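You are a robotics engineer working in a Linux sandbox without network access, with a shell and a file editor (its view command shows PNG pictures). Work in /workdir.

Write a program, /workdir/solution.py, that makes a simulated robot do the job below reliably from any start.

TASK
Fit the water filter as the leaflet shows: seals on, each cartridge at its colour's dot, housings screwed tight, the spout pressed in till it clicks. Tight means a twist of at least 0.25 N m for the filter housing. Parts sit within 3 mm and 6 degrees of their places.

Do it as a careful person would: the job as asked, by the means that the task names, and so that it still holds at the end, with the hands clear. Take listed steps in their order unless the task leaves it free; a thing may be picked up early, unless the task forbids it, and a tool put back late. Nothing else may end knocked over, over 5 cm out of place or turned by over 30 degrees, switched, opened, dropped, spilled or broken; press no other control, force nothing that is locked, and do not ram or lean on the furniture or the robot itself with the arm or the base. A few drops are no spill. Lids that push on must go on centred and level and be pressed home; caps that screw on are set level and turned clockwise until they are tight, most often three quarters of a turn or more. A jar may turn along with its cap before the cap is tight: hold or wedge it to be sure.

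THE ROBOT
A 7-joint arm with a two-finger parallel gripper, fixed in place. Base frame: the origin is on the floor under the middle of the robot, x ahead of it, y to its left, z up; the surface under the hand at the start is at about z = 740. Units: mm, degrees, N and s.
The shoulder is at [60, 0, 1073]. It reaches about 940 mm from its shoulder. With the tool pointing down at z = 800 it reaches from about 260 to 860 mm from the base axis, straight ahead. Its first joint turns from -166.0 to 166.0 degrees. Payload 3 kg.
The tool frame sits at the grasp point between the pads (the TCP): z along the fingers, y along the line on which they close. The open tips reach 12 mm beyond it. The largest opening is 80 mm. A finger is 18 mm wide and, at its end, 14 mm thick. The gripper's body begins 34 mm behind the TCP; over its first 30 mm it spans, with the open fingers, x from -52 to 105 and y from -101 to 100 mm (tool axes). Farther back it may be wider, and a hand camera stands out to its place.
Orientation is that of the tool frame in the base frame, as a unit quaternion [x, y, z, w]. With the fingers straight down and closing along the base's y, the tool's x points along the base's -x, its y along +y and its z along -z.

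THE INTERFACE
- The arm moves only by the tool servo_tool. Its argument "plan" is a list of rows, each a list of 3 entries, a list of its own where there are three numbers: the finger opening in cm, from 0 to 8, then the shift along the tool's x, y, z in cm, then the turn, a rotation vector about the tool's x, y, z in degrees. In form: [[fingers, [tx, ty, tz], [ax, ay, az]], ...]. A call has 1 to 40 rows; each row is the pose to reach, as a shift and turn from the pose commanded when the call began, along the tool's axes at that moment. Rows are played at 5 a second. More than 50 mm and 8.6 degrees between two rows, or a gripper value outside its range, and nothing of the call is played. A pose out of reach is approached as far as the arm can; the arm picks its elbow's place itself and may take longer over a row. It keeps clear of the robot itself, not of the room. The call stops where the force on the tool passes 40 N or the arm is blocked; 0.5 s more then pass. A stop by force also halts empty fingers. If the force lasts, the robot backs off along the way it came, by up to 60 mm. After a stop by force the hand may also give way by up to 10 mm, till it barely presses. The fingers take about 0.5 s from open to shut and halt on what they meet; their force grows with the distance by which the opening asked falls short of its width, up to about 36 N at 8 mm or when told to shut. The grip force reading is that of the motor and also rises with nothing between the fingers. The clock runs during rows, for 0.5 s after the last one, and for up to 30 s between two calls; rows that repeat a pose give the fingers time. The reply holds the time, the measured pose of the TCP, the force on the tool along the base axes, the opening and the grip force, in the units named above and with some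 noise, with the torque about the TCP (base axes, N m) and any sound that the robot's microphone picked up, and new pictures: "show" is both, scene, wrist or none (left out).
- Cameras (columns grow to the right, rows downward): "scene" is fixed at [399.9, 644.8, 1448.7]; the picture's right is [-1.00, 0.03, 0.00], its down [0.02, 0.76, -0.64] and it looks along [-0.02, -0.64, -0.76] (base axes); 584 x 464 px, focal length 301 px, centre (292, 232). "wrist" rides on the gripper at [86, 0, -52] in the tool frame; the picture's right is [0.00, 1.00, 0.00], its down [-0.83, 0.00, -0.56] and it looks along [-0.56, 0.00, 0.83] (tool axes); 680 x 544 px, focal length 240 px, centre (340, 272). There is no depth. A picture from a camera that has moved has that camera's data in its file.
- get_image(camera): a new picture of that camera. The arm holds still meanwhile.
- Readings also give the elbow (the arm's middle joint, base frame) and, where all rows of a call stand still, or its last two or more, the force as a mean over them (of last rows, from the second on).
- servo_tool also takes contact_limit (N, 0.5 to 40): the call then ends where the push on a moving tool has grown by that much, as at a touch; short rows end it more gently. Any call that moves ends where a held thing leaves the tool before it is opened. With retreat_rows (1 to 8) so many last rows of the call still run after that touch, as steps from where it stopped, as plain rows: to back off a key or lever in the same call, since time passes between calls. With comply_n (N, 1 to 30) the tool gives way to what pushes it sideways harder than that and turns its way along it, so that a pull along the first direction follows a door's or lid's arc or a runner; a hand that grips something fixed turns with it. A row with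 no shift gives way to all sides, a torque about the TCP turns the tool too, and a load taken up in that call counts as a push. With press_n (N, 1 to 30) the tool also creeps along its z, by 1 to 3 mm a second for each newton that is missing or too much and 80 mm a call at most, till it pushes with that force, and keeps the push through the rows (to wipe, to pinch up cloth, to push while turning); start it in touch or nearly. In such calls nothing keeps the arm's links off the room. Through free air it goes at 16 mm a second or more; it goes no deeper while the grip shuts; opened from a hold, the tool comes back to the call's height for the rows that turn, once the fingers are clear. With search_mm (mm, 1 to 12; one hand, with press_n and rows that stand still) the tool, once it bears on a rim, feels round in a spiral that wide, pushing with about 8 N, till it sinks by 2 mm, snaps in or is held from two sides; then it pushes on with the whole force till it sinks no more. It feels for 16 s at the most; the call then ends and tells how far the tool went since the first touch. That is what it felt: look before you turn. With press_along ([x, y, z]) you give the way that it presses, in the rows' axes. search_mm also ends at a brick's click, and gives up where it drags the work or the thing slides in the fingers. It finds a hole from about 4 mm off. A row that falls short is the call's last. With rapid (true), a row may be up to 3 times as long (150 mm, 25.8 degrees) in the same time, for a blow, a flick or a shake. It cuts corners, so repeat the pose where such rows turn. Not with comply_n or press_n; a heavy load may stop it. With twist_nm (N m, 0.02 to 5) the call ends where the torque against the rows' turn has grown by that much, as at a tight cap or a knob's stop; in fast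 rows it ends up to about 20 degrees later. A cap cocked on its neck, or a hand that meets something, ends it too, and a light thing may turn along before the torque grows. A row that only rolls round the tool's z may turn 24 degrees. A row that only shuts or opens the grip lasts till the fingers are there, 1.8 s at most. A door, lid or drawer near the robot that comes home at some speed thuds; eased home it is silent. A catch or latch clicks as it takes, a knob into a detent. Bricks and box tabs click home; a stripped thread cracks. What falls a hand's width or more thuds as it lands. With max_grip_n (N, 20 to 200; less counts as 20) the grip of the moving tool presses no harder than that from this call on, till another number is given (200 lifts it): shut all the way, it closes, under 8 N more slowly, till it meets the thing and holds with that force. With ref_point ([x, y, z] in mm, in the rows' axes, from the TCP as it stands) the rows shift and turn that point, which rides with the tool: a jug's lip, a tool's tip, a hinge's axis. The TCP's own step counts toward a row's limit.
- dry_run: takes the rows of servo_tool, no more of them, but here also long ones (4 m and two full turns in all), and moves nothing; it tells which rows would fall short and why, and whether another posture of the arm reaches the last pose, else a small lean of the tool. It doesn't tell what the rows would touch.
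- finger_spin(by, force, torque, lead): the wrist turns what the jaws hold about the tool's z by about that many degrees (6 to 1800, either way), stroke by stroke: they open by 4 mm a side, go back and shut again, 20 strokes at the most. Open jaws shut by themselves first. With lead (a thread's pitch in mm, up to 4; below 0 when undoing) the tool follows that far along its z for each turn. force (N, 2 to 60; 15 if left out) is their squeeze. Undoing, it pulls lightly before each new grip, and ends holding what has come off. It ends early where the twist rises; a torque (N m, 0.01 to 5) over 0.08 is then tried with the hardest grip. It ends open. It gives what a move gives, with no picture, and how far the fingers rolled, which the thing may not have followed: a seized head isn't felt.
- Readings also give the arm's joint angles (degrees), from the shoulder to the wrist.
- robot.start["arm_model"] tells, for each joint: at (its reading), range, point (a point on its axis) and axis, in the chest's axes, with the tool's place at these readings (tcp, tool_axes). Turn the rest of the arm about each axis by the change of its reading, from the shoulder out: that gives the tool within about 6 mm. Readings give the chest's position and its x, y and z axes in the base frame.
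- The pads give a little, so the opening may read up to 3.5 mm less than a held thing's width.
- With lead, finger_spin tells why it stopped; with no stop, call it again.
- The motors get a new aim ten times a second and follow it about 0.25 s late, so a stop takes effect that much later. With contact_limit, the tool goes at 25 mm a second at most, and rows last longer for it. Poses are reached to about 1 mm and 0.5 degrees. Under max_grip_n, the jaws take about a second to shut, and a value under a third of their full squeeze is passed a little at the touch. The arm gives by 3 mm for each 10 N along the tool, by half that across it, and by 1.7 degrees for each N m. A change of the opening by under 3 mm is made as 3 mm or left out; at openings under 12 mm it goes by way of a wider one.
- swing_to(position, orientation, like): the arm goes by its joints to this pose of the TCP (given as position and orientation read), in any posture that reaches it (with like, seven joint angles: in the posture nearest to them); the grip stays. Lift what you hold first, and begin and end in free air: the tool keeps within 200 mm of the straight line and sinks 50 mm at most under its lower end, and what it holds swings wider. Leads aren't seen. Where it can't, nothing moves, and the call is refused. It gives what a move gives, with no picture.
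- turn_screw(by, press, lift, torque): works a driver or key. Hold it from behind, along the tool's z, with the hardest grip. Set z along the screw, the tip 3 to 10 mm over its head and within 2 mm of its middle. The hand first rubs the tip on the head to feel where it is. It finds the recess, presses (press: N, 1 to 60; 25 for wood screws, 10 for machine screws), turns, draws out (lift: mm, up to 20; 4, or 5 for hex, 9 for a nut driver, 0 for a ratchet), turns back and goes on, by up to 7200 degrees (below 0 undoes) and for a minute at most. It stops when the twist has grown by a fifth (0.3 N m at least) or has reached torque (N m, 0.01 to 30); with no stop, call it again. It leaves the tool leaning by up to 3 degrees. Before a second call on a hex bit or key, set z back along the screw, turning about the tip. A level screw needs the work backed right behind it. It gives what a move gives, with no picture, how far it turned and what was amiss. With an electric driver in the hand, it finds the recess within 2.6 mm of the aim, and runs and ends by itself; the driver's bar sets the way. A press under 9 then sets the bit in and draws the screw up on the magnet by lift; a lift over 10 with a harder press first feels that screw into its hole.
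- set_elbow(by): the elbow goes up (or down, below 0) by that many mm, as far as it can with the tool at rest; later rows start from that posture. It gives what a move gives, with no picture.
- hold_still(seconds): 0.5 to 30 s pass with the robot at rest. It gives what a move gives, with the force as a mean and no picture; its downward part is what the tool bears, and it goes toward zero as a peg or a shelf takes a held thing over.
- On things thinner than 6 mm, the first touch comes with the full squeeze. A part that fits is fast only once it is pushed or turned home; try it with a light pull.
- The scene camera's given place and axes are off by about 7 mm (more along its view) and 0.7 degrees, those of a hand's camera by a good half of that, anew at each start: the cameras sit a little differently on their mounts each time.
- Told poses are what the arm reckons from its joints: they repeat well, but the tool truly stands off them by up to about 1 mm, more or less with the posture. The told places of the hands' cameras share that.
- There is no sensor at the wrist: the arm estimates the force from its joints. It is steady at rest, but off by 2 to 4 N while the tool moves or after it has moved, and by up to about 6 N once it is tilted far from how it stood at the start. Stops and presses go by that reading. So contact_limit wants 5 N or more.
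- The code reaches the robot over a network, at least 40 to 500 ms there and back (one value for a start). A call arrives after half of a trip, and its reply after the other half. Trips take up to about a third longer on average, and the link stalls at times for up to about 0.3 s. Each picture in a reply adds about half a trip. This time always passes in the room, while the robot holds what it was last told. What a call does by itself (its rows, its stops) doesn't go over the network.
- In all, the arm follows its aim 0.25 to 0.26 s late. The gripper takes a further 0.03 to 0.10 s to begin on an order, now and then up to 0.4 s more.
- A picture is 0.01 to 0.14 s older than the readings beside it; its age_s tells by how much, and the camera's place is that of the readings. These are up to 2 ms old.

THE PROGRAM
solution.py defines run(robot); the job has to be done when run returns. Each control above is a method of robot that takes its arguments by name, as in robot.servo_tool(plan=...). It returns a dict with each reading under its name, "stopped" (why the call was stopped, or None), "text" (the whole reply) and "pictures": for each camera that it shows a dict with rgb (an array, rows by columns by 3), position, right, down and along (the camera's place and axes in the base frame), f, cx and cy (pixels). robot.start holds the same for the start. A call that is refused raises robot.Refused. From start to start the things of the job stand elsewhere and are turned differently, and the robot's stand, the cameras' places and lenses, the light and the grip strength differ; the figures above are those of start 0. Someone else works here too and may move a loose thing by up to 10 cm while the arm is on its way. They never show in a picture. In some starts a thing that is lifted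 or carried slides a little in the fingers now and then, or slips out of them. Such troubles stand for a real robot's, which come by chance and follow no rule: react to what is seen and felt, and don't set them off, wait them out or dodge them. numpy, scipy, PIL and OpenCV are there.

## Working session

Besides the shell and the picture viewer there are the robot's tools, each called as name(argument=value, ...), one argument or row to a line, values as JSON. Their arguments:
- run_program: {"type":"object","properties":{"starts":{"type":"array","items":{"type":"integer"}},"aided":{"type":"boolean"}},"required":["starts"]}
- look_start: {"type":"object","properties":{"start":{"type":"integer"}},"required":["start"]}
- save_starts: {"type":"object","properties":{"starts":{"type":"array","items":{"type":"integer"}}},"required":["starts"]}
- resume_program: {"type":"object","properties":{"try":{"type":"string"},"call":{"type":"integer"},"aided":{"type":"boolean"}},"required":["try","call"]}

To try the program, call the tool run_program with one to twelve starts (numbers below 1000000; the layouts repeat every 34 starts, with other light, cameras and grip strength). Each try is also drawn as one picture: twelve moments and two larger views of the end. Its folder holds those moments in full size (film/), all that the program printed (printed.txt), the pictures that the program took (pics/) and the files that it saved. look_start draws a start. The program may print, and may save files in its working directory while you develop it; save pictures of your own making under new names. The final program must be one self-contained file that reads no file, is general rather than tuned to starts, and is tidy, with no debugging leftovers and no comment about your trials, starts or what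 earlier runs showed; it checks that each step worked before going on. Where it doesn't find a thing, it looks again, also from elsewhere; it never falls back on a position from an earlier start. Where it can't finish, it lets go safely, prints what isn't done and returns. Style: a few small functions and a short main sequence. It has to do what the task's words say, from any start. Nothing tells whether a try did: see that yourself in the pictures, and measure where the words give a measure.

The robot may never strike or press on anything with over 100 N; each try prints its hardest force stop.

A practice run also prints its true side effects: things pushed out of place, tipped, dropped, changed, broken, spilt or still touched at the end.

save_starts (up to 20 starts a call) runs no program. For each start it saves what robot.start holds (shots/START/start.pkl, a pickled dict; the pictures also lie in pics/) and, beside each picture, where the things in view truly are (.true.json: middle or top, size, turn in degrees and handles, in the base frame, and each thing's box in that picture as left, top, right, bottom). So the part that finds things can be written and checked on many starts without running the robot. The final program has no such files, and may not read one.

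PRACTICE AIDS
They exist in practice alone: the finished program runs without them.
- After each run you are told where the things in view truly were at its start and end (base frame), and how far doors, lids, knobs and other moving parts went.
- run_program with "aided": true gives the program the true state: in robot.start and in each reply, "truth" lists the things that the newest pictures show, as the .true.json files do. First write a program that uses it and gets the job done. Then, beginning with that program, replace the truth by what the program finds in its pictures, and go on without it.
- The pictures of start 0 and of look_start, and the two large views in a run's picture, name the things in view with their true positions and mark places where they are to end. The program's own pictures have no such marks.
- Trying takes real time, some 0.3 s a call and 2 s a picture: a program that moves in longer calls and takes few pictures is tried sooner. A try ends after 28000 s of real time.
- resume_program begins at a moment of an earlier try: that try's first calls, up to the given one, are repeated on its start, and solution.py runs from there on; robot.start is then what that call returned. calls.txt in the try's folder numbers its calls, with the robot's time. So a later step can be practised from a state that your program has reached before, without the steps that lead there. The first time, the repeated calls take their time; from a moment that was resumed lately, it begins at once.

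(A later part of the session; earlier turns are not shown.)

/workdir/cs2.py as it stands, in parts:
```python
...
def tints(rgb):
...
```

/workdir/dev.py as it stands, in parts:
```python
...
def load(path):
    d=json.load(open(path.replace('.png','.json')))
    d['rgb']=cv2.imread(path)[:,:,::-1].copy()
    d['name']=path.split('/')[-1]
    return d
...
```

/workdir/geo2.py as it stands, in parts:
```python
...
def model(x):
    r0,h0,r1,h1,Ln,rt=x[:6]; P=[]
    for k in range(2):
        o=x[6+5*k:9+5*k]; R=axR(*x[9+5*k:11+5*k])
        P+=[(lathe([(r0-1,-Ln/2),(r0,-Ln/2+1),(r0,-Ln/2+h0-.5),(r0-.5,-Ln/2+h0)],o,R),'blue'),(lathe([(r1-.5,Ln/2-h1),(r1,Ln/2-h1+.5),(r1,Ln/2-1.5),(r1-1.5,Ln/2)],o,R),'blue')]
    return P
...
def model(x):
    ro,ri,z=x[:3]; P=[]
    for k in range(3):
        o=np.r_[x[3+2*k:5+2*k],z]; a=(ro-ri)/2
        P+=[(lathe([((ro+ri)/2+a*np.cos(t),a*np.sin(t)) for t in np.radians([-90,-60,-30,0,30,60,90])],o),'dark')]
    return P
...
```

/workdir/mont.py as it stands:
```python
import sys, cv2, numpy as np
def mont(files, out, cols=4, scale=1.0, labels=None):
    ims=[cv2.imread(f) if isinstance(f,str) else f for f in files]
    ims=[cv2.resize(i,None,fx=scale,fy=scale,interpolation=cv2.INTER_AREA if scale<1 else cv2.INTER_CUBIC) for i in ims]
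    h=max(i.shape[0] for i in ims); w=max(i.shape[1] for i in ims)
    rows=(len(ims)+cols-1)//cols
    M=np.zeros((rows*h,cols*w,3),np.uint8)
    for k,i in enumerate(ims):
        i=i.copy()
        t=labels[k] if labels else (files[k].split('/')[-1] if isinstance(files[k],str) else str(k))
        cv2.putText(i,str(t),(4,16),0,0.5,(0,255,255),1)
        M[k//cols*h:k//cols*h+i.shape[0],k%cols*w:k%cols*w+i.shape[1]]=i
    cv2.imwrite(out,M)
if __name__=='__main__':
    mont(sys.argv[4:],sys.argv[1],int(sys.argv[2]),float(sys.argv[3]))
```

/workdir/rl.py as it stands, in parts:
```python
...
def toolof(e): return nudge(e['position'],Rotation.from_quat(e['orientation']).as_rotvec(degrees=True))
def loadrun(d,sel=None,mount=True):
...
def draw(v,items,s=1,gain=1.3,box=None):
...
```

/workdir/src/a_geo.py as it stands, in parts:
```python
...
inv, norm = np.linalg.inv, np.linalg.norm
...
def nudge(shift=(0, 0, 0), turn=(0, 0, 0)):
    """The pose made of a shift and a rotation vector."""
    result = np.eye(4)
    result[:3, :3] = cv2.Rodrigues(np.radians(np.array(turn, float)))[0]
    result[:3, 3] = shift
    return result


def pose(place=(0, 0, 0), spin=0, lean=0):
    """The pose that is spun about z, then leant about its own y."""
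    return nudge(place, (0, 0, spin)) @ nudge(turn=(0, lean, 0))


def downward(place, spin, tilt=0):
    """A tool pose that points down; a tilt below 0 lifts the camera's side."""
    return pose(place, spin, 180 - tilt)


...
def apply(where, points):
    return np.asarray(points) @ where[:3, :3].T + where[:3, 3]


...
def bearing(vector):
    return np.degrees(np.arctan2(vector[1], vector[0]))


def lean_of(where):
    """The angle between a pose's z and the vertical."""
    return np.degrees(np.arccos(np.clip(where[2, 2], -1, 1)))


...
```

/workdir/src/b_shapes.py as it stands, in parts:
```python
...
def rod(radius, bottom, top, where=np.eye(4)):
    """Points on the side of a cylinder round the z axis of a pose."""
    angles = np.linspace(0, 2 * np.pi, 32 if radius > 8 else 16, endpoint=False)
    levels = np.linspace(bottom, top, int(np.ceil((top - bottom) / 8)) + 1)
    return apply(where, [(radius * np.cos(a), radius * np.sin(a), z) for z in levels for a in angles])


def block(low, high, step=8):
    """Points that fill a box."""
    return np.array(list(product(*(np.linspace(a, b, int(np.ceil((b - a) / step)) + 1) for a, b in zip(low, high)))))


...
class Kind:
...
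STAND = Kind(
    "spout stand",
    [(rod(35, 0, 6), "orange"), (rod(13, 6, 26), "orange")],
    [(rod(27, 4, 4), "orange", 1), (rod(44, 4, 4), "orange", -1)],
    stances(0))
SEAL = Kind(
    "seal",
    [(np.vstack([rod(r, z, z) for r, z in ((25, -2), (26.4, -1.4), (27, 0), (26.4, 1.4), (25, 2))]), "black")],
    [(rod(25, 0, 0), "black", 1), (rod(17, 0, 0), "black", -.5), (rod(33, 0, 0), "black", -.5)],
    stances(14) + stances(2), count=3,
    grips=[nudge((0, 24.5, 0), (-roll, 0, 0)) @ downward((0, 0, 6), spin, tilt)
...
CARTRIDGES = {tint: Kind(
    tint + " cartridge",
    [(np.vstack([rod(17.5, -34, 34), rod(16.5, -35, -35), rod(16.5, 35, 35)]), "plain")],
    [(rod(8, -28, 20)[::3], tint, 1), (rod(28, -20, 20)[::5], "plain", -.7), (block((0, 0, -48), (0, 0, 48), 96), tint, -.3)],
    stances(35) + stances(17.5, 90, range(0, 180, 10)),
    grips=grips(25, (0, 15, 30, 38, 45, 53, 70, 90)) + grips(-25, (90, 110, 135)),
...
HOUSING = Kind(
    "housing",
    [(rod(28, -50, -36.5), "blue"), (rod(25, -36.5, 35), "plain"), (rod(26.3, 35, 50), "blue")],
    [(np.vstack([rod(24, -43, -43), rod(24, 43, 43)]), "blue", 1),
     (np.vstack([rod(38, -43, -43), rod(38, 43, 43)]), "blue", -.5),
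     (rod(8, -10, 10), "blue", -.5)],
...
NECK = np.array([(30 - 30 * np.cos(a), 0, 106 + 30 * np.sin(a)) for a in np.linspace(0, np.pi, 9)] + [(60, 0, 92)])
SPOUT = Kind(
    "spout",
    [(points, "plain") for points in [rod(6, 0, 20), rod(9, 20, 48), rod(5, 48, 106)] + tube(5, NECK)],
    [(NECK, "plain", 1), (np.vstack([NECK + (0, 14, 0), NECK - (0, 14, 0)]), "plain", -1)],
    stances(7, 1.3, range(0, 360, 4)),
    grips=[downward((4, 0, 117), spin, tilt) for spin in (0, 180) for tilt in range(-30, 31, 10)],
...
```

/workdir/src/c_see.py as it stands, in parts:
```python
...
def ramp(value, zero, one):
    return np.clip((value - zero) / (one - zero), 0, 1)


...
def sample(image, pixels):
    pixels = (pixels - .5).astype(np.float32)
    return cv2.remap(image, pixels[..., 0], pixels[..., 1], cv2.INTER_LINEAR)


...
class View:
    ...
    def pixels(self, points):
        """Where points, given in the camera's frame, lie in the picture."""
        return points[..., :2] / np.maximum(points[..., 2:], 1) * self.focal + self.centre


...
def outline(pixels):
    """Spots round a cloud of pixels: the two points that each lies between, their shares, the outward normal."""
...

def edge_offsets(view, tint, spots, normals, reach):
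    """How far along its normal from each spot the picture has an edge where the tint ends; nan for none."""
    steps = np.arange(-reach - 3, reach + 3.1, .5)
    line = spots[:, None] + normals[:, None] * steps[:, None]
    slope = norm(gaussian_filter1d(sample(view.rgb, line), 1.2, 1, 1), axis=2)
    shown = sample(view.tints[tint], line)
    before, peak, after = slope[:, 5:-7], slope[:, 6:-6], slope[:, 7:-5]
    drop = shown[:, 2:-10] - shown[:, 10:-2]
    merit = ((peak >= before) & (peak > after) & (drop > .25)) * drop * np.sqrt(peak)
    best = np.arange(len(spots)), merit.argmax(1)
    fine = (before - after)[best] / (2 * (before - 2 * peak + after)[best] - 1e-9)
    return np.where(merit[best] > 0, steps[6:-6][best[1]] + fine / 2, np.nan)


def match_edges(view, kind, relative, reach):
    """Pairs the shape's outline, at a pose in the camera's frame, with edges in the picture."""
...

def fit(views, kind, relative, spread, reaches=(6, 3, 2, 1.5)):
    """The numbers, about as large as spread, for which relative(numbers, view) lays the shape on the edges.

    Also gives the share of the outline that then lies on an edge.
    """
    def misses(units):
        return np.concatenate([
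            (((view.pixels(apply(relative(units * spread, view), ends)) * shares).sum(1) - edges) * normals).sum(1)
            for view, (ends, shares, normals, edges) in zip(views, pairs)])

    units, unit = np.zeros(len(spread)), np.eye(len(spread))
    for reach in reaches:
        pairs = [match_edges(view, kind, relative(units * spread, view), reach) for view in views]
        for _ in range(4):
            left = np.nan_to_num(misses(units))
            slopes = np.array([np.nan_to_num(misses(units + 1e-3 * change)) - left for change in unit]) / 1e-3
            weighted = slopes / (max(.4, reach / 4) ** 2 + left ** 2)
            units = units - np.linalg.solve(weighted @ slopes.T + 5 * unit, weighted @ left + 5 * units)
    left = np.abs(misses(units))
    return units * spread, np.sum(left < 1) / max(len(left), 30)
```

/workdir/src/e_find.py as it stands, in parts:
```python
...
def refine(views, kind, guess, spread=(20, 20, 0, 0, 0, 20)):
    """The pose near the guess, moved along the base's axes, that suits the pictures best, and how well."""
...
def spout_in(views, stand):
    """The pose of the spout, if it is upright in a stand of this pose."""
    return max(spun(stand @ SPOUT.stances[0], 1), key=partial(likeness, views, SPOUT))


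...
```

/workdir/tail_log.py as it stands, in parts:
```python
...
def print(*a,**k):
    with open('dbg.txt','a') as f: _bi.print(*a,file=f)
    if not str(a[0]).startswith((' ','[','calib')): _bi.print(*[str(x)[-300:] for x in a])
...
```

```bash
cd /workdir; cat runs/018_start*/dbg.txt | grep 'cyc' | awk '{k=$2" "$3; a[k]=a[k]" "$5"/"$7"/"$8"/"$10} END{for(k in a) print k":"a[k]}' | sed 's/\.0\//\//g; s/\.0 / /g' | sort; grep -h -v cyc runs/018_start*/dbg.txt | cut -c1-120 | head -30
```

```text
4 0: 5.4/1/1/0 5.4/0/1/0 5/0/26/0 5.8/0/25/-1 5.8/2/24/-1 5.8/2/20/-1 5.8/1/25/-1 5.4/20/0/0 5.4/21/0/0 5.4/21/0/0 5.4/20/0/0 5.8/0/1/0 14.8/0/0/0 8.6/13/0/0 5.4/20/0/0 5.4/1/2/0.0
6 0: 5.4/21/0/19 5.4/7/1/0 5.4/6/1/0 5.8/7/23/0 5.8/6/23/-1 5.8/5/23/-1 5.8/7/24/-2 5.8/20/0/0 5.8/20/1/0 5.8/20/0/0 5.8/19/1/0 5.8/21/0/0 5.4/3/1/0 5.4/3/1/0 5.4/19/0/18 5.4/27/0/0.0
6 10: 5.4/11/2/0 5/5/1/0 5.4/2/1/0 4.7/4/23/-1 4.3/3/25/-1 6.5/14/25/-1 4.7/1/22/-1 5.8/7/2/0 5.4/7/3/0 5.4/6/3/0 5.8/6/2/0 5.4/6/4/0 5.4/7/2/0 5.4/3/1/0 5.8/10/1/0 5.4/11/1/0.0
8 0: 5.4/20/0/0 5.4/13/0/0 5/14/26/0 5.8/14/23/0 5.8/14/23/-1 5.8/14/22/-1 5.8/11/23/-2 5.8/19/0/0 5.8/20/0/0 5.8/21/0/0 5.8/20/1/0 5.4/20/0/0 5.4/9/0/0 5.4/9/0/0 5.4/20/0/0 5.4/20/1/0.0
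8 10: 5.4/19/1/0 5/12/0/0 4.7/7/12/0 4.7/9/23/-1 4.3/7/24/-1 4.7/9/22/-1 4.7/8/23/-1 5.4/11/3/0 5/8/3/0 5.8/11/3/0 5.4/11/4/0 5.4/11/3/0 5.4/10/3/0 5.4/8/2/0 5.8/19/0/0 5.8/17/1/0.0
9.5 0: 5.4/21/1/0 5.4/20/0/0 5.4/20/0/0 5.8/22/18/-1 5.8/21/21/-1 5.8/20/20/-2 5.8/19/20/-2 5.4/21/0/0 5.4/19/1/0 5.4/21/0/0 5.4/21/1/0 5.4/21/0/0 5.4/16/0/0 5.4/16/0/0 5.4/21/0/0 5.4/21/1/0.0
  remedy reclose 18.0
  remedy wide 18.0
  remedy down 0.0
   #64 servo_tool [738.5 273.9 763.3] 20.5 stopped in row 1: the force on the tool changed by as much as was asked; the 
   #74 servo_tool [736.5 273.9 763.3] 20.5 stopped in row 1: the force on the tool changed by as much as was asked; the 
   #124 servo_tool [739.8 269.6 763.5] 20.2 stopped in row 1: the force on the tool changed by as much as was asked; the
   #134 servo_tool [740.3 272.8 763.2] 20.5 stopped in row 1: the force on the tool changed by as much as was asked; the
   #164 servo_tool [736.8 272.5 764.6] 20.2 stopped in row 1: the force on the tool changed by as much as was asked; the
   #184 servo_tool [738.6 270.9 763.3] 19.4 stopped in row 1: the force on the tool changed by as much as was asked; the
   #194 servo_tool [733.3 273.7 763.3] 20.2 stopped in row 1: the force on the tool changed by as much as was asked; the
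   #224 servo_tool [735.8 272.1 764.8] 19.8 stopped in row 1: the force on the tool changed by as much as was asked; the
   #234 servo_tool [735.1 271.  764.8] 19.8 stopped in row 1: the force on the tool changed by as much as was asked; the
   #244 servo_tool [733.6 271.6 763.4] 19.4 stopped in row 1: the force on the tool changed by as much as was asked; the
   #254 servo_tool [732.5 272.2 763.6] 19.4 stopped in row 1: the force on the tool changed by as much as was asked; the
   #284 servo_tool [734.4 272.6 764.6] 19.8 stopped in row 1: the force on the tool changed by as much as was asked; the
   #304 servo_tool [732.9 271.1 763.4] 20.5 stopped in row 1: the force on the tool changed by as much as was asked; the
   #314 servo_tool [733.1 272.2 763.7] 19.4 stopped in row 1: the force on the tool changed by as much as was asked; the
   #343 servo_tool [733.9 272.4 764.6] 19.8 stopped in row 1: the force on the tool changed by as much as was asked; the
   #347 servo_tool [734.7 271.5 764.8] 6.5 stopped in row 1: the force on the tool passed its limit at 40 N (the reading
   #363 servo_tool [732.6 268.8 763.3] 19.8 stopped in row 1: the force on the tool changed by as much as was asked; the
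   #373 servo_tool [732.8 271.2 763.2] 19.8 stopped in row 1: the force on the tool changed by as much as was asked; the
   #393 servo_tool [733.9 272.3 763.4] 19.8 stopped in row 1: the force on the tool changed by as much as was asked; the
   #402 servo_tool [735.7 271.8 764.8] 19.4 stopped in row 1: the force on the tool changed by as much as was asked; the
   #422 servo_tool [732.6 271.1 763.4] 19.4 stopped in row 1: the force on the tool changed by as much as was asked; the
   #37 servo_tool [747.9 246.8 767.5] 19.4 stopped in row 1: the force on the tool changed by as much as was asked; the 
   #47 servo_tool [743.4 248.  774.3] 19.4 stopped in row 1: the force on the tool changed by as much as was asked; the 
   #57 servo_tool [747.9 248.4 764. ] 20.5 stopped in row 1: the force on the tool changed by as much as was asked; the 
   #96 servo_tool [745.3 250.4 770.6] 20.5 stopped in row 1: the force on the tool changed by as much as was asked; the 
   #104 servo_tool [745.6 249.7 771.2] 12.6 stopped in row 2: the force on the tool passed its limit at 40 N (the readin
   #106 servo_tool [749.1 249.1 766.6] 20.5 stopped in row 1: the force on the tool changed by as much as was asked; the
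```

```bash
cd /workdir && grep -h 'inspect seal' runs/017_start*/printed.txt | sed 's/inspect seal//; s/  */ /g' | sort -t/ -k1 | awk '{print}' | cut -c1-70 | paste - - | column -t -s$'\t'
```

```text
bash: column: command not found
```

```bash
cd /workdir && cat > t20.py <<'EOF'
from rl import *
ims=[]
for r in (1,2,3,6,7,8):
    L,V=loadrun('runs/017_start%d'%r,lambda k,n,N:k>=N-4)
    for v in V[:3:2]: ims.append(cv2.resize(np.clip(v.rgb[150:480,250:430,::-1]*1.3,0,255).astype(np.uint8),None,fx=1.7,fy=1.7,interpolation=cv2.INTER_CUBIC))
mont(ims,'v/a.png',6,1)
EOF
python t20.py
```

```text
(no output)
```

View /workdir/v/a.png

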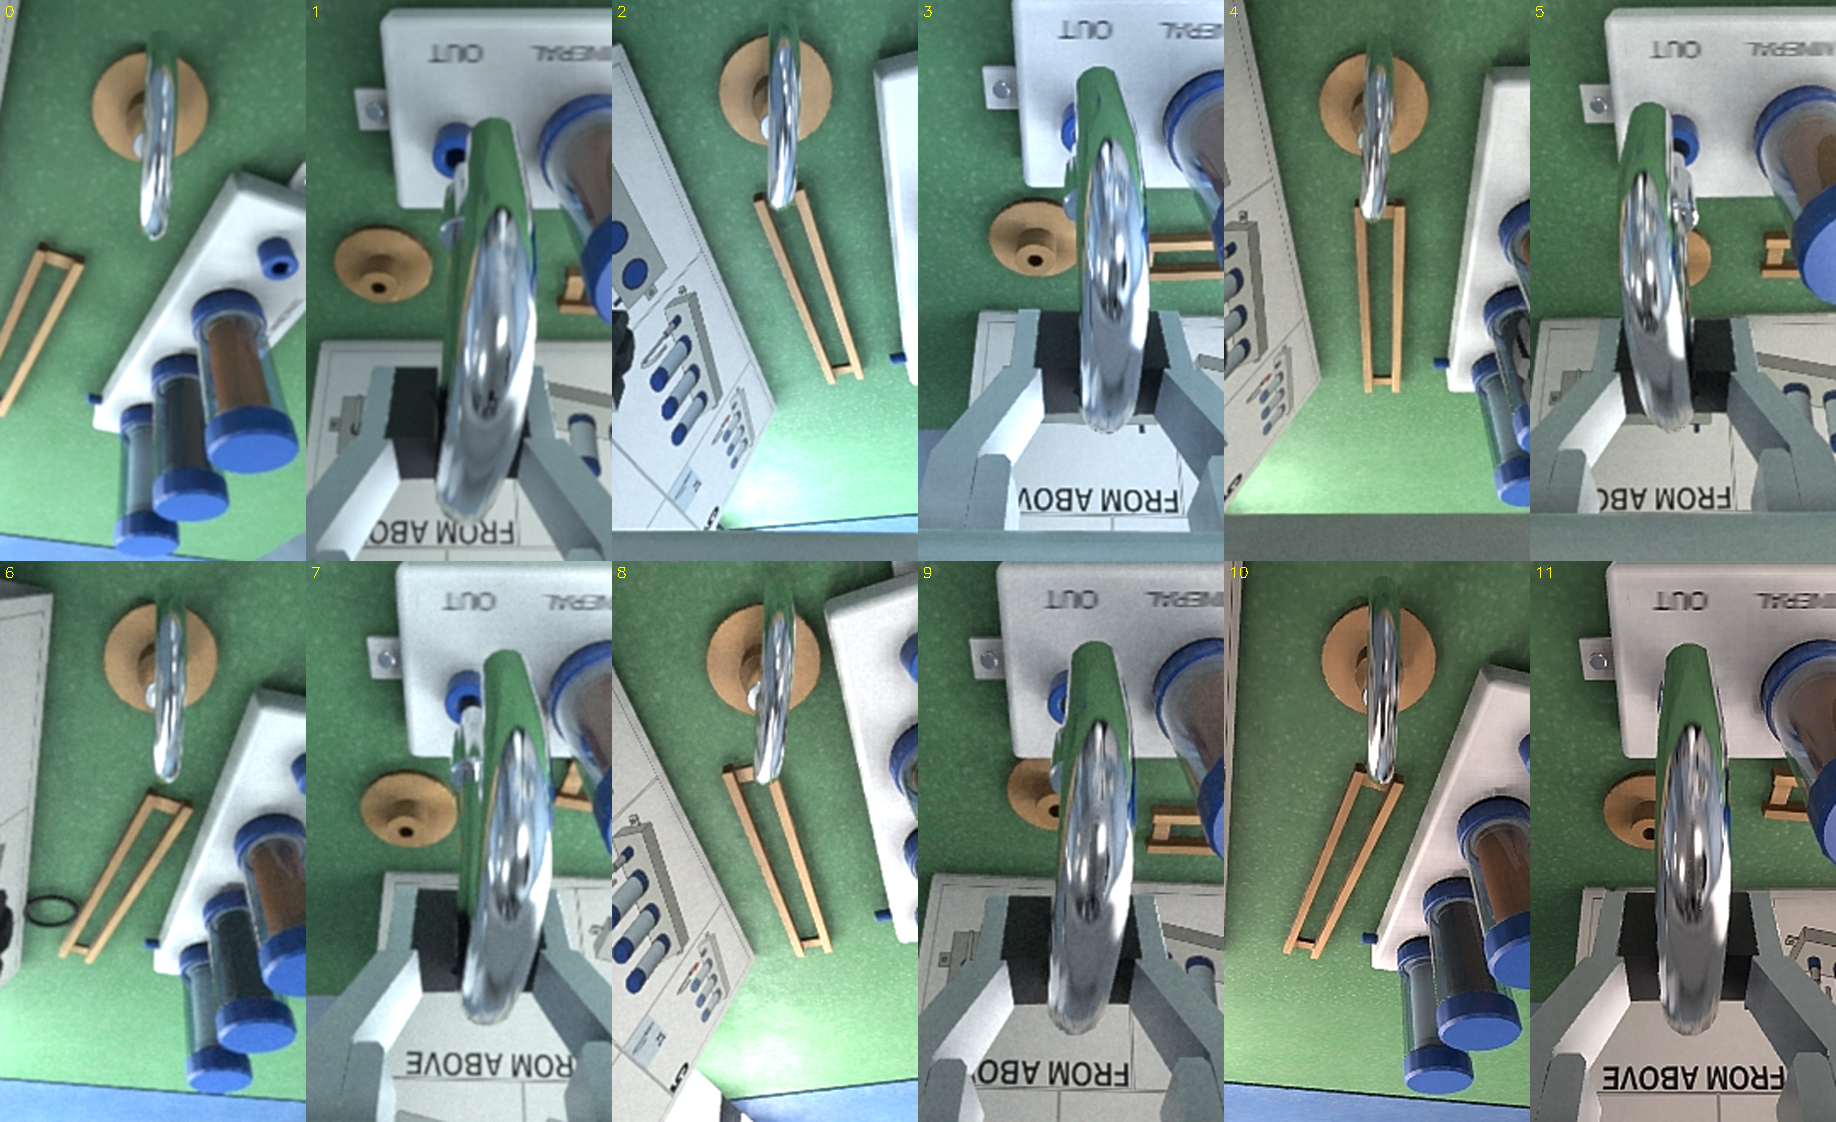

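```bash
cd /workdir && cat > t20.py <<'EOF'
from rl import *
ims=[]
L,V=loadrun('runs/017_start5')
print([v.n for v in V])
c=np.array([553,-242,767.])
for v in V[-20:]:
    p=v.pixels(apply(inv(v.camera),c)); 
    if v.n>185 and 40<p[0]<640 and 40<p[1]<500:
        r=int(max(40,240*75/norm(c-v.camera[:3,3]))); x,y=p.astype(int)
        im=np.clip(v.rgb[max(0,y-r):y+r,max(0,x-r):x+r,::-1]*1.3,0,255).astype(np.uint8)
        ims.append(cv2.resize(im,None,fx=180/r,fy=180/r,interpolation=cv2.INTER_CUBIC))
        b=(v.tints['blue'][max(0,y-r):y+r,max(0,x-r):x+r]*255).astype(np.uint8)
        ims.append(cv2.resize(cv2.merge([b,b,b]),None,fx=180/r,fy=180/r))
mont(ims[:12],'v/a.png',4,1)
EOF
python t20.py
```

```text
[2, 4, 6, 8, 10, 12, 14, 16, 18, 20, 22, 24, 26, 29, 39, 42, 51, 55, 62, 65, 73, 77, 86, 89, 98, 102, 112, 115, 122, 126, 133, 136, 144, 148, 158, 161, 169, 173, 174, 178, 180, 182, 184, 186, 188, 191, 192, 196, 198, 200, 202, 204, 206, 209, 217, 221, 232, 233, 237, 239, 241, 243, 245, 247]
```

View /workdir/v/a.png

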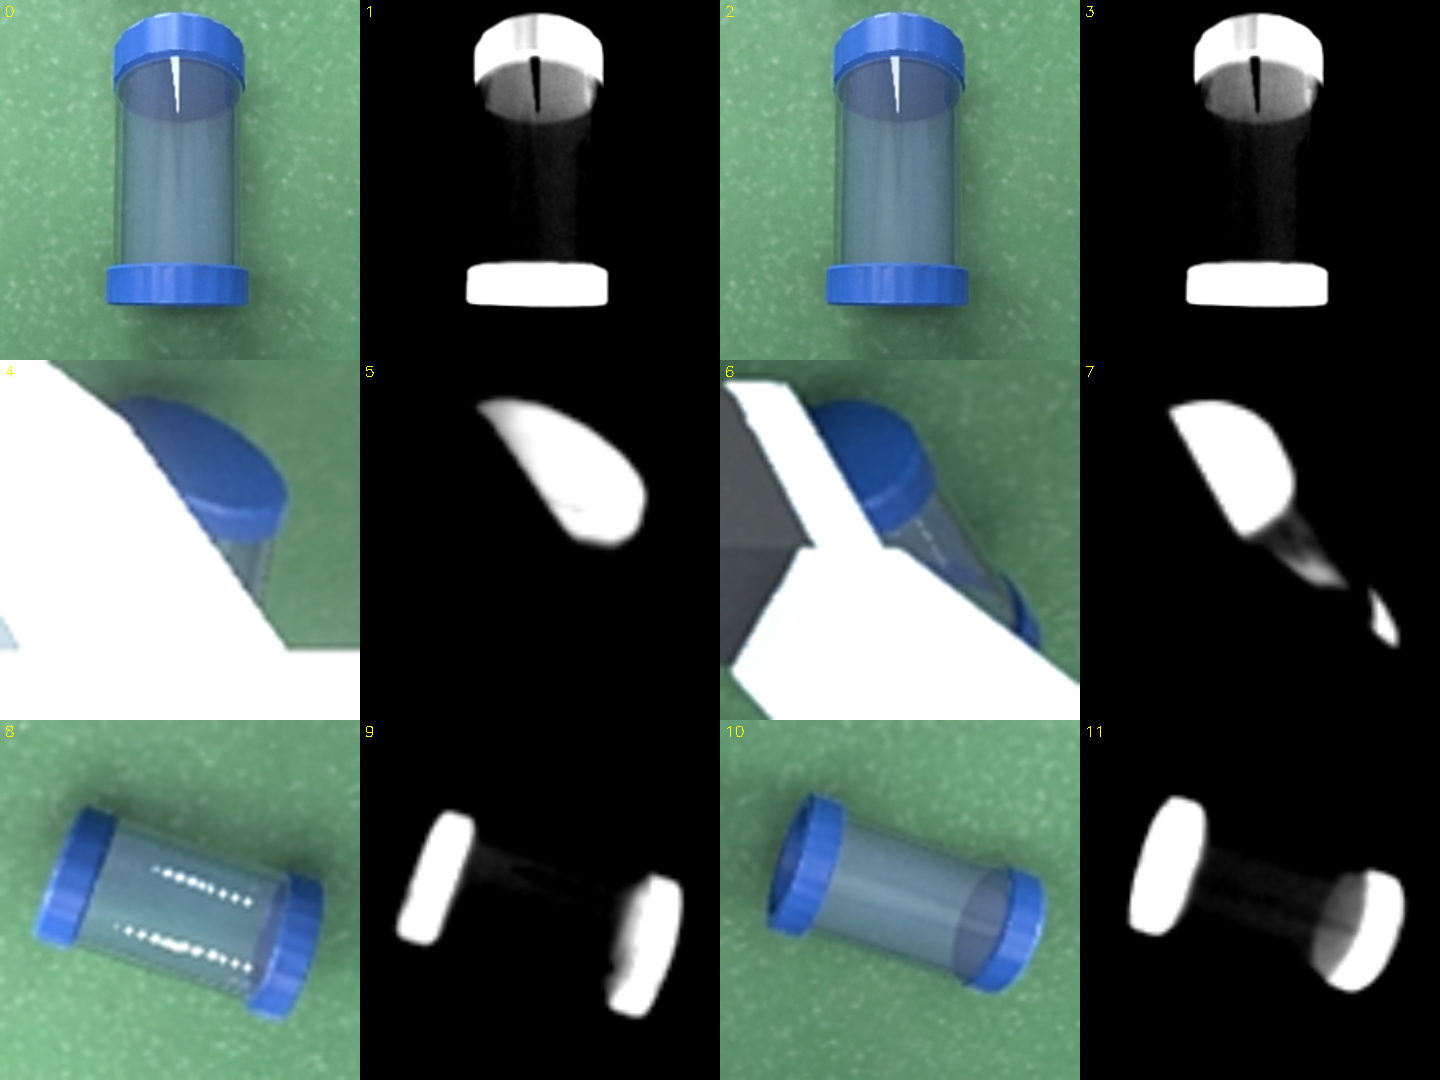

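```bash
cd /workdir && cat > inst.py <<'EOF'
"""dev: collect close views of parts with rough poses: (tag, kindname, view, pose)"""
from rl import *
import re
def truth_pose(t,v):
    k=t['name'].split()[-1]; c=np.array(t['centre'],float)
    if t['tilt']>150: return pose(c,0,180)
    if t['tilt']>45:
        if k=='housing': c[2]=767.2 if c[2]<769 else c[2]; return pose(c,t['yaw'],91.1)
        return pose(c,t['yaw'],90)
    return pose(c)
def collect(pat,name):
    out=[]
    for d in sorted(glob.glob(pat)):
        L=pickle.load(open(d+'/log.pkl','rb')); log=L['log']; want={}
        for n,e in enumerate(log,1):
            if 'wrist' not in e['pictures'] or n<27: continue
            tool=toolof(e); T=[t for t in e['truth'] if t['name'].endswith(name)]
            if not T: continue
            t=min(T,key=lambda t:norm(apply(inv(tool),t['centre'])[:2])+.3*abs(apply(inv(tool),t['centre'])[2])); rel=apply(inv(tool),t['centre'])
            shut=e['args']['plan'][-1][0]==0
            if shut and norm(rel)<60: want[n]=('held' if t['centre'][2]>792 else 'grip',t)
            elif not shut and abs(rel[1])<30 and 50<rel[2]<130 and abs(rel[0])<50: want[n]=('seated' if t['centre'][2]>800 or (name=='seal' and t['centre'][2]>765) else 'close',t)
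        L,V=loadrun(d,lambda k,n,N:n in want)
        for v in V: out.append((want[v.n][0],d[5:]+'#%d'%v.n,want[v.n][1],v,truth_pose(want[v.n][1],v)))
    return out
EOF
cat > t23.py <<'EOF'
from inst import *
from scipy.optimize import least_squares
from scipy.sparse import lil_matrix
def lathe(prof): return np.vstack([rod(r,z,z) for r,z in prof])
def housing(p):
    Rr,Lr,c1,Rc,Lc,c2,Rt=p
    return [(lathe([(Rr-c1,-50),(Rr,-50+c1),(Rr,-50+Lr-c1),(Rr-c1,-50+Lr)]),'blue'),(lathe([(Rt,-50+Lr),(Rt,50-Lc)]),'plain'),(lathe([(Rc-c1,50-Lc),(Rc,50-Lc+c1),(Rc,50-c2),(Rc-c2,50)]),'blue')]
def cart(p):
    R,L,c,Rb=p
    return [(lathe([(R-c,-35),(R,-35+c),(R,-35+L)]),'plain'),(lathe([(Rb,-35+L),(Rb,35-L)]),'plain'),(lathe([(R,35-L),(R,35-c),(R-c,35)]),'plain')]
name=sys.argv[1]; model,p={'housing':(housing,[28,13.5,.7,26.3,15,1,25]),'cartridge':(cart,[17.5,5,.8,17])}[name]; p=np.array(p,float)
I=[i for i in collect('runs/01[67]_start[124678]',name) if i[0] in sys.argv[2:] and (i[2]['tilt']<2 or 89<i[2]['tilt']<92)]
I=I[::max(1,len(I)//40)]; print(len(I))
def P(w,x): return nudge(w[:3,3]+(x[0],x[1],0),(0,0,x[2]))@nudge(-w[:3,3])@w
X=np.zeros((len(I),3))
for reach in (4,2.5,2,1.5):
    K=Kind('x',model(p),[],[]); allp=np.vstack([a for a,_ in K.pieces]); tr=cKDTree(allp); pairs=[]
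    for i,x in zip(I,X):
        e,s,nr,ed=match_edges(i[3],K,inv(i[3].camera)@P(i[4],x),reach); ok=~np.isnan(ed[:,0])
        pairs.append((tr.query(e[ok])[1],s[ok],nr[ok],ed[ok]))
    def res(q):
        pts=np.vstack([a for a,_ in model(q[:len(p)])]); Xs=q[len(p):].reshape(-1,3)
        return np.concatenate([(((i[3].pixels(apply(inv(i[3].camera)@P(i[4],x),pts[e]))*s).sum(1)-ed)*nr).sum(1) for i,x,(e,s,nr,ed) in zip(I,Xs,pairs)]+[Xs.ravel()*.5])
    r=least_squares(res,np.r_[p,X.ravel()],loss='cauchy',f_scale=.5,max_nfev=6); p=r.x[:len(p)]; X=r.x[len(p):].reshape(-1,3)
    print(reach,p,np.median(abs(r.fun)).round(2),len(r.fun),X.mean(0),X.std(0))
EOF
python t23.py housing close & python t23.py cartridge close; wait; python t23.py housing grip & python t23.py cartridge grip; wait
```

```text
19
4 [17.62  0.57  1.79 16.95] 0.34 2009 [-0.03  0.62  0.1 ] [0.52 0.52 0.38]
2.5 [17.24  0.99  3.84 17.1 ] 0.32 2625 [-0.11  0.42  0.1 ] [0.52 0.45 0.39]
2 [17.14  0.74  7.11 17.01] 0.29 2595 [-0.15  0.38  0.57] [0.54 0.46 2.45]
1.5 [17.15  0.73  8.55 17.01] 0.31 2654 [-0.16  0.39  1.08] [0.54 0.46 4.5 ]
46
4 [27.83 14.01  1.36 26.14 15.76  1.71 24.63] 0.44 5408 [-0.01  0.3   0.  ] [0.53 0.46 0.15]
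2.5 [27.84 14.01  1.36 26.15 15.8   1.69 24.65] 0.37 5289 [-0.03  0.32  0.  ] [0.52 0.46 0.15]
2 [27.86 13.98  1.29 26.16 15.87  1.74 24.71] 0.34 5215 [-0.01  0.36  0.02] [0.54 0.51 0.32]
1.5 [27.86 14.    1.28 26.17 15.88  1.75 24.8 ] 0.31 5075 [0.01 0.36 1.12] [0.54 0.53 7.18]
16
4 [17.35  4.81  1.89 16.66] 0.5 1454 [-0.34 -0.26  0.02] [0.5  0.72 0.08]
2.5 [17.37  5.09  1.84 16.61] 0.37 1437 [-0.34 -0.34  0.05] [0.63 0.64 0.1 ]
2 [17.33  6.44  1.72 16.61] 0.29 1410 [-0.38 -0.4   0.8 ] [0.72 0.63 1.73]
1.5 [17.3   6.78  1.64 16.59] 0.27 1409 [-0.38 -0.41 -0.45] [0.73 0.64 1.2 ]
37
4 [27.95 13.42  0.83 26.15 15.34  2.23 24.4 ] 0.58 2975 [-0.12  0.17  0.11] [0.41 0.46 0.59]
2.5 [27.92 13.51  0.83 25.93 15.45  1.93 24.23] 0.45 3020 [-0.08  0.22  0.12] [0.54 0.49 0.7 ]
2 [27.93 13.63  0.93 25.86 15.61  1.96 24.  ] 0.39 2957 [0.09 0.37 0.11] [0.97 0.76 1.73]
1.5 [27.94 13.6   0.96 25.83 15.68  1.92 23.97] 0.36 2989 [0.1  0.39 0.08] [0.89 0.74 1.75]
```

```bash
cd /workdir && cat > sub.py <<'EOF'
def sub(f,a,b):
    f='/workdir/src/'+f; s=open(f).read(); assert s.count(a)==1,(f,a,s.count(a)); open(f,'w').write(s.replace(a,b))
def swap(f,a,b,new):
    "replace from the text a up to (not including) the text b"
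    f='/workdir/src/'+f; s=open(f).read(); i=s.index(a); j=s.index(b,i+1) if b else len(s); open(f,'w').write(s[:i]+new+s[j:])
EOF
python - <<'EOF'
from sub import *
sub('b_shapes.py','''def block(''','''def bevelled(radius, bottom, top, low=1, high=1):
    """Points on a cylinder whose lower and upper edges are bevelled."""
    return np.vstack([rod(radius - low, bottom, bottom), rod(radius, bottom + low, top - high), rod(radius - high, top, top)])


def block(''')
sub('b_shapes.py','''[(np.vstack([rod(17.5, -34, 34), rod(16.5, -35, -35), rod(16.5, 35, 35)]), "plain")]''','''[(points, "plain") for points in (bevelled(17.4, -35, -30, 1.2, 0), rod(16.8, -30, 30), bevelled(17.4, 30, 35, 0, 1.2))]''')
sub('b_shapes.py','''[(rod(28, -50, -36.5), "blue"), (rod(25, -36.5, 35), "plain"), (rod(26.3, 35, 50), "blue")]''','''[(bevelled(27.9, -50, -36), "blue"), (rod(24.7, -36, 34), "plain"), (bevelled(26.1, 34, 50, 1, 1.9), "blue")]''')
sub('b_shapes.py','''np.vstack([rod(r, z, z) for r, z in ((25, -2), (26.4, -1.4), (27, 0), (26.4, 1.4), (25, 2))])''','''bevelled(27, -2, 2)''')
swap('c_see.py','def edge_offsets','def fit(','''def silhouette(view, kind, relative):
    """The outline of a shape at a pose in the camera's frame, as far as it shows: ends, shares, normals and tints."""
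    clouds = [(points, view.pixels(apply(relative, points)), tint) for points, tint in kind.pieces]
    inside = {tint: np.zeros_like(view.free) for _, tint in kind.pieces}
    for _, pixels, tint in clouds:
        for covered in {tint, "plain"} & set(inside):
            cv2.fillConvexPoly(inside[covered], cv2.convexHull(pixels.astype(np.int32)), 1)
    found = []
    for points, pixels, tint in clouds:
        ends, shares, normals = outline(pixels)
        spots = (pixels[ends] * shares).sum(1)[None]
        seen = ((sample(view.free, spots) > .99) & (sample(inside[tint], spots + 2.5 * normals) < .5))[0]
        found.append((points[ends][seen], shares[seen], normals[seen], np.full(seen.sum(), tint)))
    return [np.concatenate(column) for column in zip(*found)]


def edge_offsets(view, spots, normals, tints, reach, any_edge):
    """How far along its normal from each spot the picture has an edge, best one where the tint ends; nan for none."""
    steps = np.arange(-reach - 3, reach + 3.1, .5)
    line = spots[:, None] + normals[:, None] * steps[:, None]
    slope = norm(gaussian_filter1d(sample(view.rgb, line), 1.2, 1, 1), axis=2)
    shown = sum(sample(view.tints[tint], line) * (tints == tint)[:, None] for tint in set(tints))
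    before, peak, after = slope[:, 5:-7], slope[:, 6:-6], slope[:, 7:-5]
    drop = shown[:, 2:-10] - shown[:, 10:-2] + any_edge * ramp(peak, 0, 8)
    merit = ((peak >= before) & (peak > after) & (drop > .25)) * drop * np.sqrt(peak)
    best = np.arange(len(spots)), merit.argmax(1)
    fine = (before - after)[best] / (2 * (before - 2 * peak + after)[best] - 1e-9)
    return np.where(merit[best] > 0, steps[6:-6][best[1]] + fine / 2, np.nan)


def match_edges(view, kind, relative, reach, any_edge=0):
    """Pairs the shape's outline with edges in the picture."""
    ends, shares, normals, tints = silhouette(view, kind, relative)
    spots = (view.pixels(apply(relative, ends)) * shares).sum(1)
    offsets = edge_offsets(view, spots, normals, tints, reach, any_edge) if len(spots) else np.zeros(0)
    return ends, shares, normals, spots + normals * offsets[:, None]


''')
sub('c_see.py','reaches=(6, 3, 2, 1.5)):','reaches=(6, 3, 2, 1.5), any_edge=0):')
sub('c_see.py','view), reach) for view','view), reach, any_edge) for view')
EOF
cat > t24.py <<'EOF'
from rl import *
ims=[]
for r in (1,2,3,6,7,8):
    L,V=loadrun('runs/017_start%d'%r,lambda k,n,N:k>=N-4)
    v=V[0]; st=[t for t in v.truth if t['name'].endswith('stand')][0]; sp=[t for t in v.truth if t['name'].endswith('spout')][0]
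    w,s=refine([v],STAND,pose((st['centre'][0],st['centre'][1],740)),(10,10,0,0,0,0))
    out=[]
    for a,b in ((0,14),(2,8),(3,7.5),(3.5,6.5)):
        SPOUT.probes=[(np.vstack([NECK+(0,a,0),NECK-(0,a,0)]),'plain',1),(np.vstack([NECK+(0,b,0),NECK-(0,b,0)]),'plain',-1)]
        g=spout_in([v],w); out.append((bearing(g[:3,0])+90-sp['yaw']+180)%360-180)
    g2,s2=refine([v],SPOUT,g,(0,0,0,0,0,10))
    x,s3=fit([v],SPOUT,lambda x,view: inv(view.camera)@g@nudge(turn=x),np.array([.5,.5,10]),(4,2,1.5),1)
    v=V[2]; sp=[t for t in v.truth if t['name'].endswith('spout')][0]; H=inv(downward((4,0,117),180))
    if (v.tool@H)[:3,0]@v.tool[:3,0]<0: H=inv(downward((4,0,117),0))
    x2,s4=fit([v],SPOUT,lambda x,view: inv(view.camera)@view.tool@nudge(x[:3],x[3:])@H,np.array([3,.7,3,1,3,6]),(24,14,8,4,2,1.5),1)
    w2=v.tool@nudge(x2[:3],x2[3:])@H
    print(r,np.array(out),round(out[-1]+bearing(g2[:3,0])-bearing(g[:3,0]),1),round(out[-1]+x[2],1),round(s3,2),'| held',x2,round(s4,2),'yawerr %.1f'%((bearing(w2[:3,0])+90-sp['yaw']+180)%360-180),'tip',(w2-v.tool@H)[:3,3],'c',apply(w2,(28,0,71.3))-sp['centre'])
    ims.append(draw(v,[(SPOUT,w2)],2.2,box=(275,190,405,470)))
mont(ims,'v/a.png',6)
EOF
python t24.py
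```

```text
1 [ 7. -4.  4.  3.] 2.6 3.6 0.44 | held [-1.4  -0.18  0.12 -0.22 -0.33  1.3 ] 0.42 yawerr 5.0 tip [ 2.08  0.2  -0.1 ] c [ 3.07 -3.26 -0.06]
2 [  -1. -170. -168. -169.] -167.5 -169.4 0.52 | held [ 0.93  0.6   1.86  0.45  0.01 -1.49] 0.58 yawerr 0.5 tip [-0.81  0.51 -1.87] c [ 0.64  0.57 -1.81]
3 [ -5. 179. 179. 178.] 182.2 177.5 0.51 | held [-2.99  0.21  2.25  0.57 -1.96 -0.09] 0.56 yawerr -4.0 tip [ 7.   -0.95 -1.99] c [ 5.86  2.84 -3.4 ]
6 [ 7.  4. -4. -3.] -2.1 -1.8 0.41 | held [-3.72  0.45 -2.14 -0.37 -0.09  0.78] 0.48 yawerr 3.4 tip [3.91 1.17 2.14] c [ 6.2  -1.98  1.74]
7 [ 5. -4. -4.  3.] 1.2 4.4 0.6 | held [-4.22  0.72 -2.23 -0.29 -0.03  3.3 ] 0.52 yawerr 0.9 tip [4.3  1.11 2.21] c [ 6.71 -0.52  1.99]
8 [6. 4. 4. 2.] 1.8 2.9 0.58 | held [-5.2  -0.44 -0.47 -1.34 -2.98  2.06] 0.74 yawerr -2.2 tip [11.32  2.01  0.9 ] c [ 9.04  1.57 -2.01]
```

View /workdir/v/a.png

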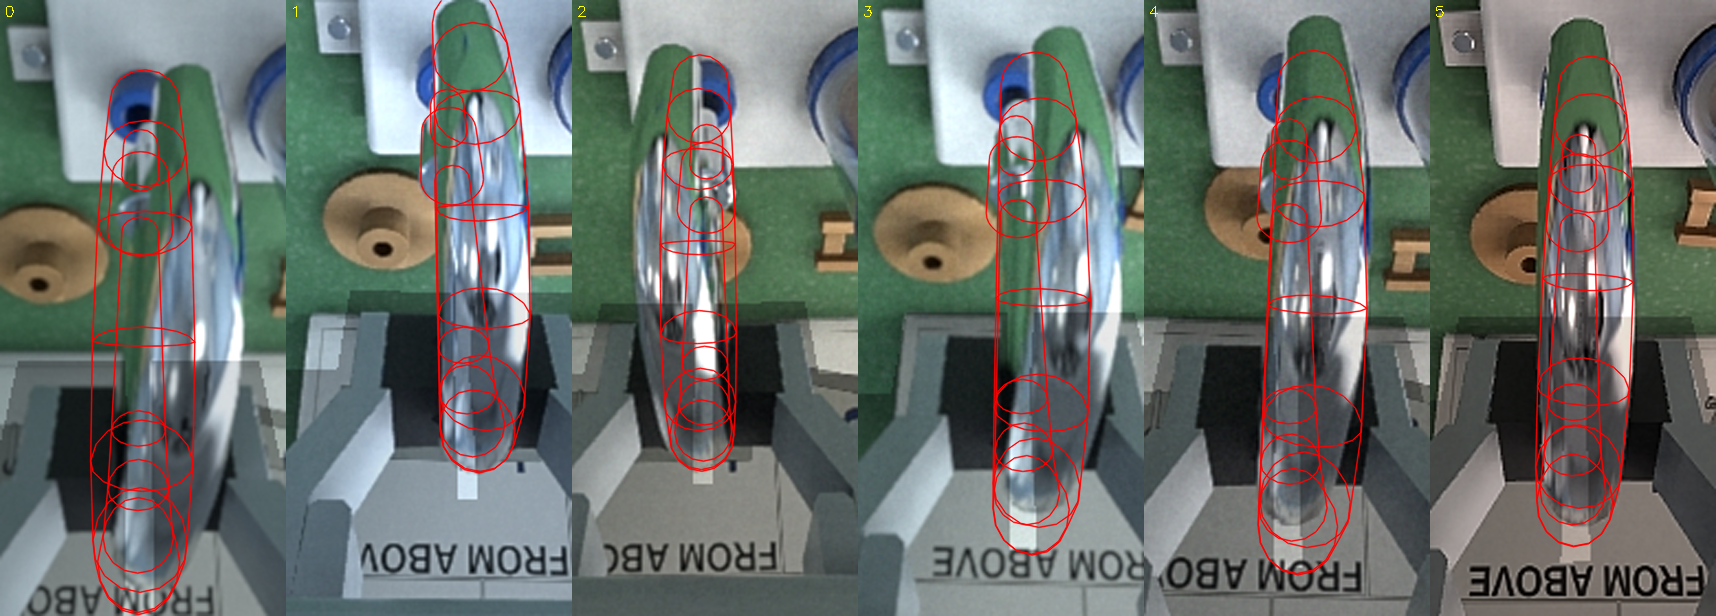

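```bash
cd /workdir && cat > t25.py <<'EOF'
from inst import *
import pickle
name=sys.argv[1]
I=[i for i in collect('runs/01[67]_start*',name) if i[0]=='held' and i[2]['tilt']<3]
print(name,len(I)); rng=np.random.default_rng(0)
for any_edge in (0,.5,1):
  R=[]
  for tag,nm,t,v,w in I:
    kind={'housing':HOUSING,'seal':SEAL}.get(name) or CARTRIDGES[t['name'].split()[0]]
    H=inv(v.tool)@w
    if name!='seal': H[1,3]=0
    x,s=fit([v],kind,lambda x,view: inv(view.camera)@view.tool@nudge(x[:3],x[3:])@H,np.array([4,.7,4,4 if name=='seal' else .7,5,1]),(6,3,2,1.5),any_edge)
    w2=v.tool@nudge(x[:3],x[3:])@H; bottom=(0,0,{'housing':-50,'seal':0}.get(name,-35))
    R.append([*(v.tool[:3,:3].T@(apply(w2,bottom)-apply(w,bottom))),x[3],x[4],s])
  R=np.array(R); print(any_edge,'mean',R.mean(0),'sd',R.std(0),'max',abs(R-R.mean(0)).max(0),'min support %.2f'%R[:,5].min())
EOF
python t25.py housing > /tmp/h.txt & python t25.py cartridge; python t25.py seal; wait; cat /tmp/h.txt
```

```text
cartridge 27
0 mean [-0.5   0.44  0.71 -0.07  0.14  0.4 ] sd [0.83 0.53 0.61 0.17 0.69 0.14] max [1.68 0.96 1.39 0.37 2.03 0.25] min support 0.19
0.5 mean [0.01 0.41 0.79 0.01 0.79 0.94] sd [0.55 0.55 0.4  0.18 0.51 0.03] max [1.36 1.   0.79 0.37 1.27 0.06] min support 0.88
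1 mean [0.01 0.41 0.79 0.   0.78 0.94] sd [0.55 0.55 0.4  0.18 0.51 0.03] max [1.36 0.99 0.79 0.36 1.28 0.08] min support 0.86
seal 27
0 mean [ 0.07  0.09  0.78  0.1  -0.89  0.92] sd [0.64 0.26 0.6  1.25 0.49 0.08] max [1.48 0.6  1.34 2.51 2.15 0.21] min support 0.71
0.5 mean [ 0.07  0.09  0.79  0.06 -0.86  0.96] sd [0.61 0.27 0.59 1.24 0.49 0.05] max [1.47 0.71 1.34 2.46 2.17 0.16] min support 0.80
1 mean [ 0.07  0.09  0.79  0.06 -0.87  0.97] sd [0.6  0.28 0.59 1.24 0.47 0.04] max [1.47 0.71 1.32 2.45 2.09 0.14] min support 0.83
housing 39
0 mean [ 0.1  -0.07  0.58  0.08  0.04  0.57] sd [0.52 0.71 0.75 0.29 0.43 0.06] max [1.29 2.19 1.66 1.14 1.01 0.18] min support 0.45
0.5 mean [ 0.02 -0.02  0.58  0.1   0.04  0.76] sd [0.58 0.63 0.57 0.25 0.42 0.08] max [1.6  2.36 1.35 0.71 1.04 0.36] min support 0.39
1 mean [0.03 0.02 0.54 0.09 0.02 0.8 ] sd [0.59 0.56 0.56 0.23 0.41 0.06] max [1.61 1.41 1.34 0.61 0.76 0.22] min support 0.59
```

```bash
cd /workdir && cat > t26.py <<'EOF'
from inst import *
name=sys.argv[1]
I=[i for i in collect('runs/01[67]_start*',name) if i[0]=='held' and i[2]['tilt']<3][::2]
print(name,len(I)); rng=np.random.default_rng(0)
for any_edge,reaches in ((.5,(20,12,7,4,2,1.5)),(.3,(20,12,7,4,2,1.5)),(.3,(30,30,20,12,7,4,2,1.5))):
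  R=[]; t0=time.time(); rng=np.random.default_rng(0)
  for tag,nm,t,v,w in I*3:
    kind={'housing':HOUSING,'seal':SEAL}.get(name) or CARTRIDGES[t['name'].split()[0]]
    H=inv(v.tool)@w
    if name!='seal': H[1,3]=0
    H=inv(nudge((rng.uniform(-5,5),0,rng.uniform(0,3 if name=='seal' else 10)),(rng.uniform(-10,10)*(name=='seal'),rng.uniform(-10,10),0)))@H
    x,s=fit([v],kind,lambda x,view: inv(view.camera)@view.tool@nudge(x[:3],x[3:])@H,np.array([6,.7,6,8 if name=='seal' else .7,8,1]),reaches,any_edge)
    w2=v.tool@nudge(x[:3],x[3:])@H; bottom=(0,0,{'housing':-50,'seal':0}.get(name,-35))
    R.append([norm(apply(w2,bottom)-apply(w,bottom)),s])
  R=np.array(R); ok=R[:,0]<2.5; print(any_edge,reaches,'ok %d/%d'%(ok.sum(),len(R)),'min good %.2f'%R[ok,1].min(),'bad',np.sort(R[~ok,1])[::-1][:5],'%.2fs'%((time.time()-t0)/len(R)))
EOF
python t26.py housing > /tmp/h.txt & python t26.py cartridge; python t26.py seal; wait; cat /tmp/h.txt
```

```text
cartridge 14
0.5 (20, 12, 7, 4, 2, 1.5) ok 34/42 min good 0.70 bad [0.64 0.62 0.58 0.55 0.48] 0.01s
0.3 (20, 12, 7, 4, 2, 1.5) ok 36/42 min good 0.66 bad [0.58 0.51 0.46 0.45 0.43] 1.71s
0.3 (30, 30, 20, 12, 7, 4, 2, 1.5) ok 42/42 min good 0.66 bad [] 0.02s
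seal 14
0.5 (20, 12, 7, 4, 2, 1.5) ok 40/42 min good 0.39 bad [0.57 0.53] 0.01s
0.3 (20, 12, 7, 4, 2, 1.5) ok 40/42 min good 0.86 bad [0.57 0.54] 0.01s
0.3 (30, 30, 20, 12, 7, 4, 2, 1.5) ok 42/42 min good 0.86 bad [] 0.02s
```

```bash
cd /workdir && free -m | head -2; time python t26.py housing
```

```text
               total        used        free      shared  buff/cache   available
Mem:            3984         436        3413          13         353        3547
housing 20
0.5 (20, 12, 7, 4, 2, 1.5) ok 52/60 min good 0.61 bad [0.56 0.55 0.54 0.49 0.48] 0.02s
0.3 (20, 12, 7, 4, 2, 1.5) ok 52/60 min good 0.63 bad [0.52 0.51 0.51 0.48 0.43] 0.02s
0.3 (30, 30, 20, 12, 7, 4, 2, 1.5) ok 58/60 min good 0.63 bad [0.45 0.41] 0.03s
real	0m11.055s
user	0m9.202s
sys	0m1.703s
```

```bash
cd /workdir && cat > t27.py <<'EOF'
from inst import *
def flipped(w): return pose(w[:3,3],bearing(-w[:3,2]),lean_of(w)) if 45<lean_of(w)<135 else w@nudge(turn=(0,180,0))
R=[]
for d in sorted(glob.glob('runs/015_*')+glob.glob('runs/017_*')):
    L=pickle.load(open(d+'/log.pkl','rb')); ns=[n for n,e in enumerate(L['log'],1) if 'wrist' in e['pictures']]
    first=min([n for n,e in enumerate(L['log'],1) if e['call']=='servo_tool' and e['args']['plan'][-1][0]<8]+[999])
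    ns=[n for n in ns if n<first-3 or first==999]; ns=ns[-6:] if first==999 else [n for n in ns if L['log'][n-2]['call']=='swing_to'][-6:]
    L,V=loadrun(d,lambda k,n,N:n in ns)
    T={tuple(t['centre']):t for v in V for t in v.truth if t['name'].endswith('housing')}
    for t in T.values():
        w=truth_pose(t,0); a=refine(V,HOUSING,w)[1]; b=refine(V,HOUSING,flipped(w))[1]; R.append((a,b,t['tilt']))
R=np.array(R); print('wide',len(R),'min right',R[:,0].min(),'diffs',np.sort(R[:,0]-R[:,1])[:12],np.median(R[:,0]-R[:,1]),'standing',(R[:,0]-R[:,1])[R[:,2]<5])
R=[]
for tag,nm,t,v,w in collect('runs/017_start*','housing'):
    if tag=='close': R.append((refine([v],HOUSING,w)[1],refine([v],HOUSING,flipped(w))[1],t['tilt']))
R=np.array(R); print('close',len(R),'min right',R[:,0].min(),'diffs',np.sort(R[:,0]-R[:,1])[:12],np.median(R[:,0]-R[:,1]),'standing',np.sort((R[:,0]-R[:,1])[R[:,2]<5]))
EOF
python t27.py
```

```text
wide 48 min right 0.6612244897959184 diffs [0.11 0.12 0.13 0.13 0.14 0.14 0.14 0.16 0.17 0.17 0.18 0.18] 0.2046505998627714 standing [0.29 0.43 0.3  0.3  0.21]
close 55 min right 0.0 diffs [-0. -0. -0. -0. -0.  0.  0.  0.  0.  0.  0.  0.] 0.3348483012160142 standing [0.29 0.31 0.33 0.34 0.34 0.35 0.35 0.36 0.37 0.37 0.37 0.38 0.38 0.38 0.39 0.41 0.43 0.43]
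```

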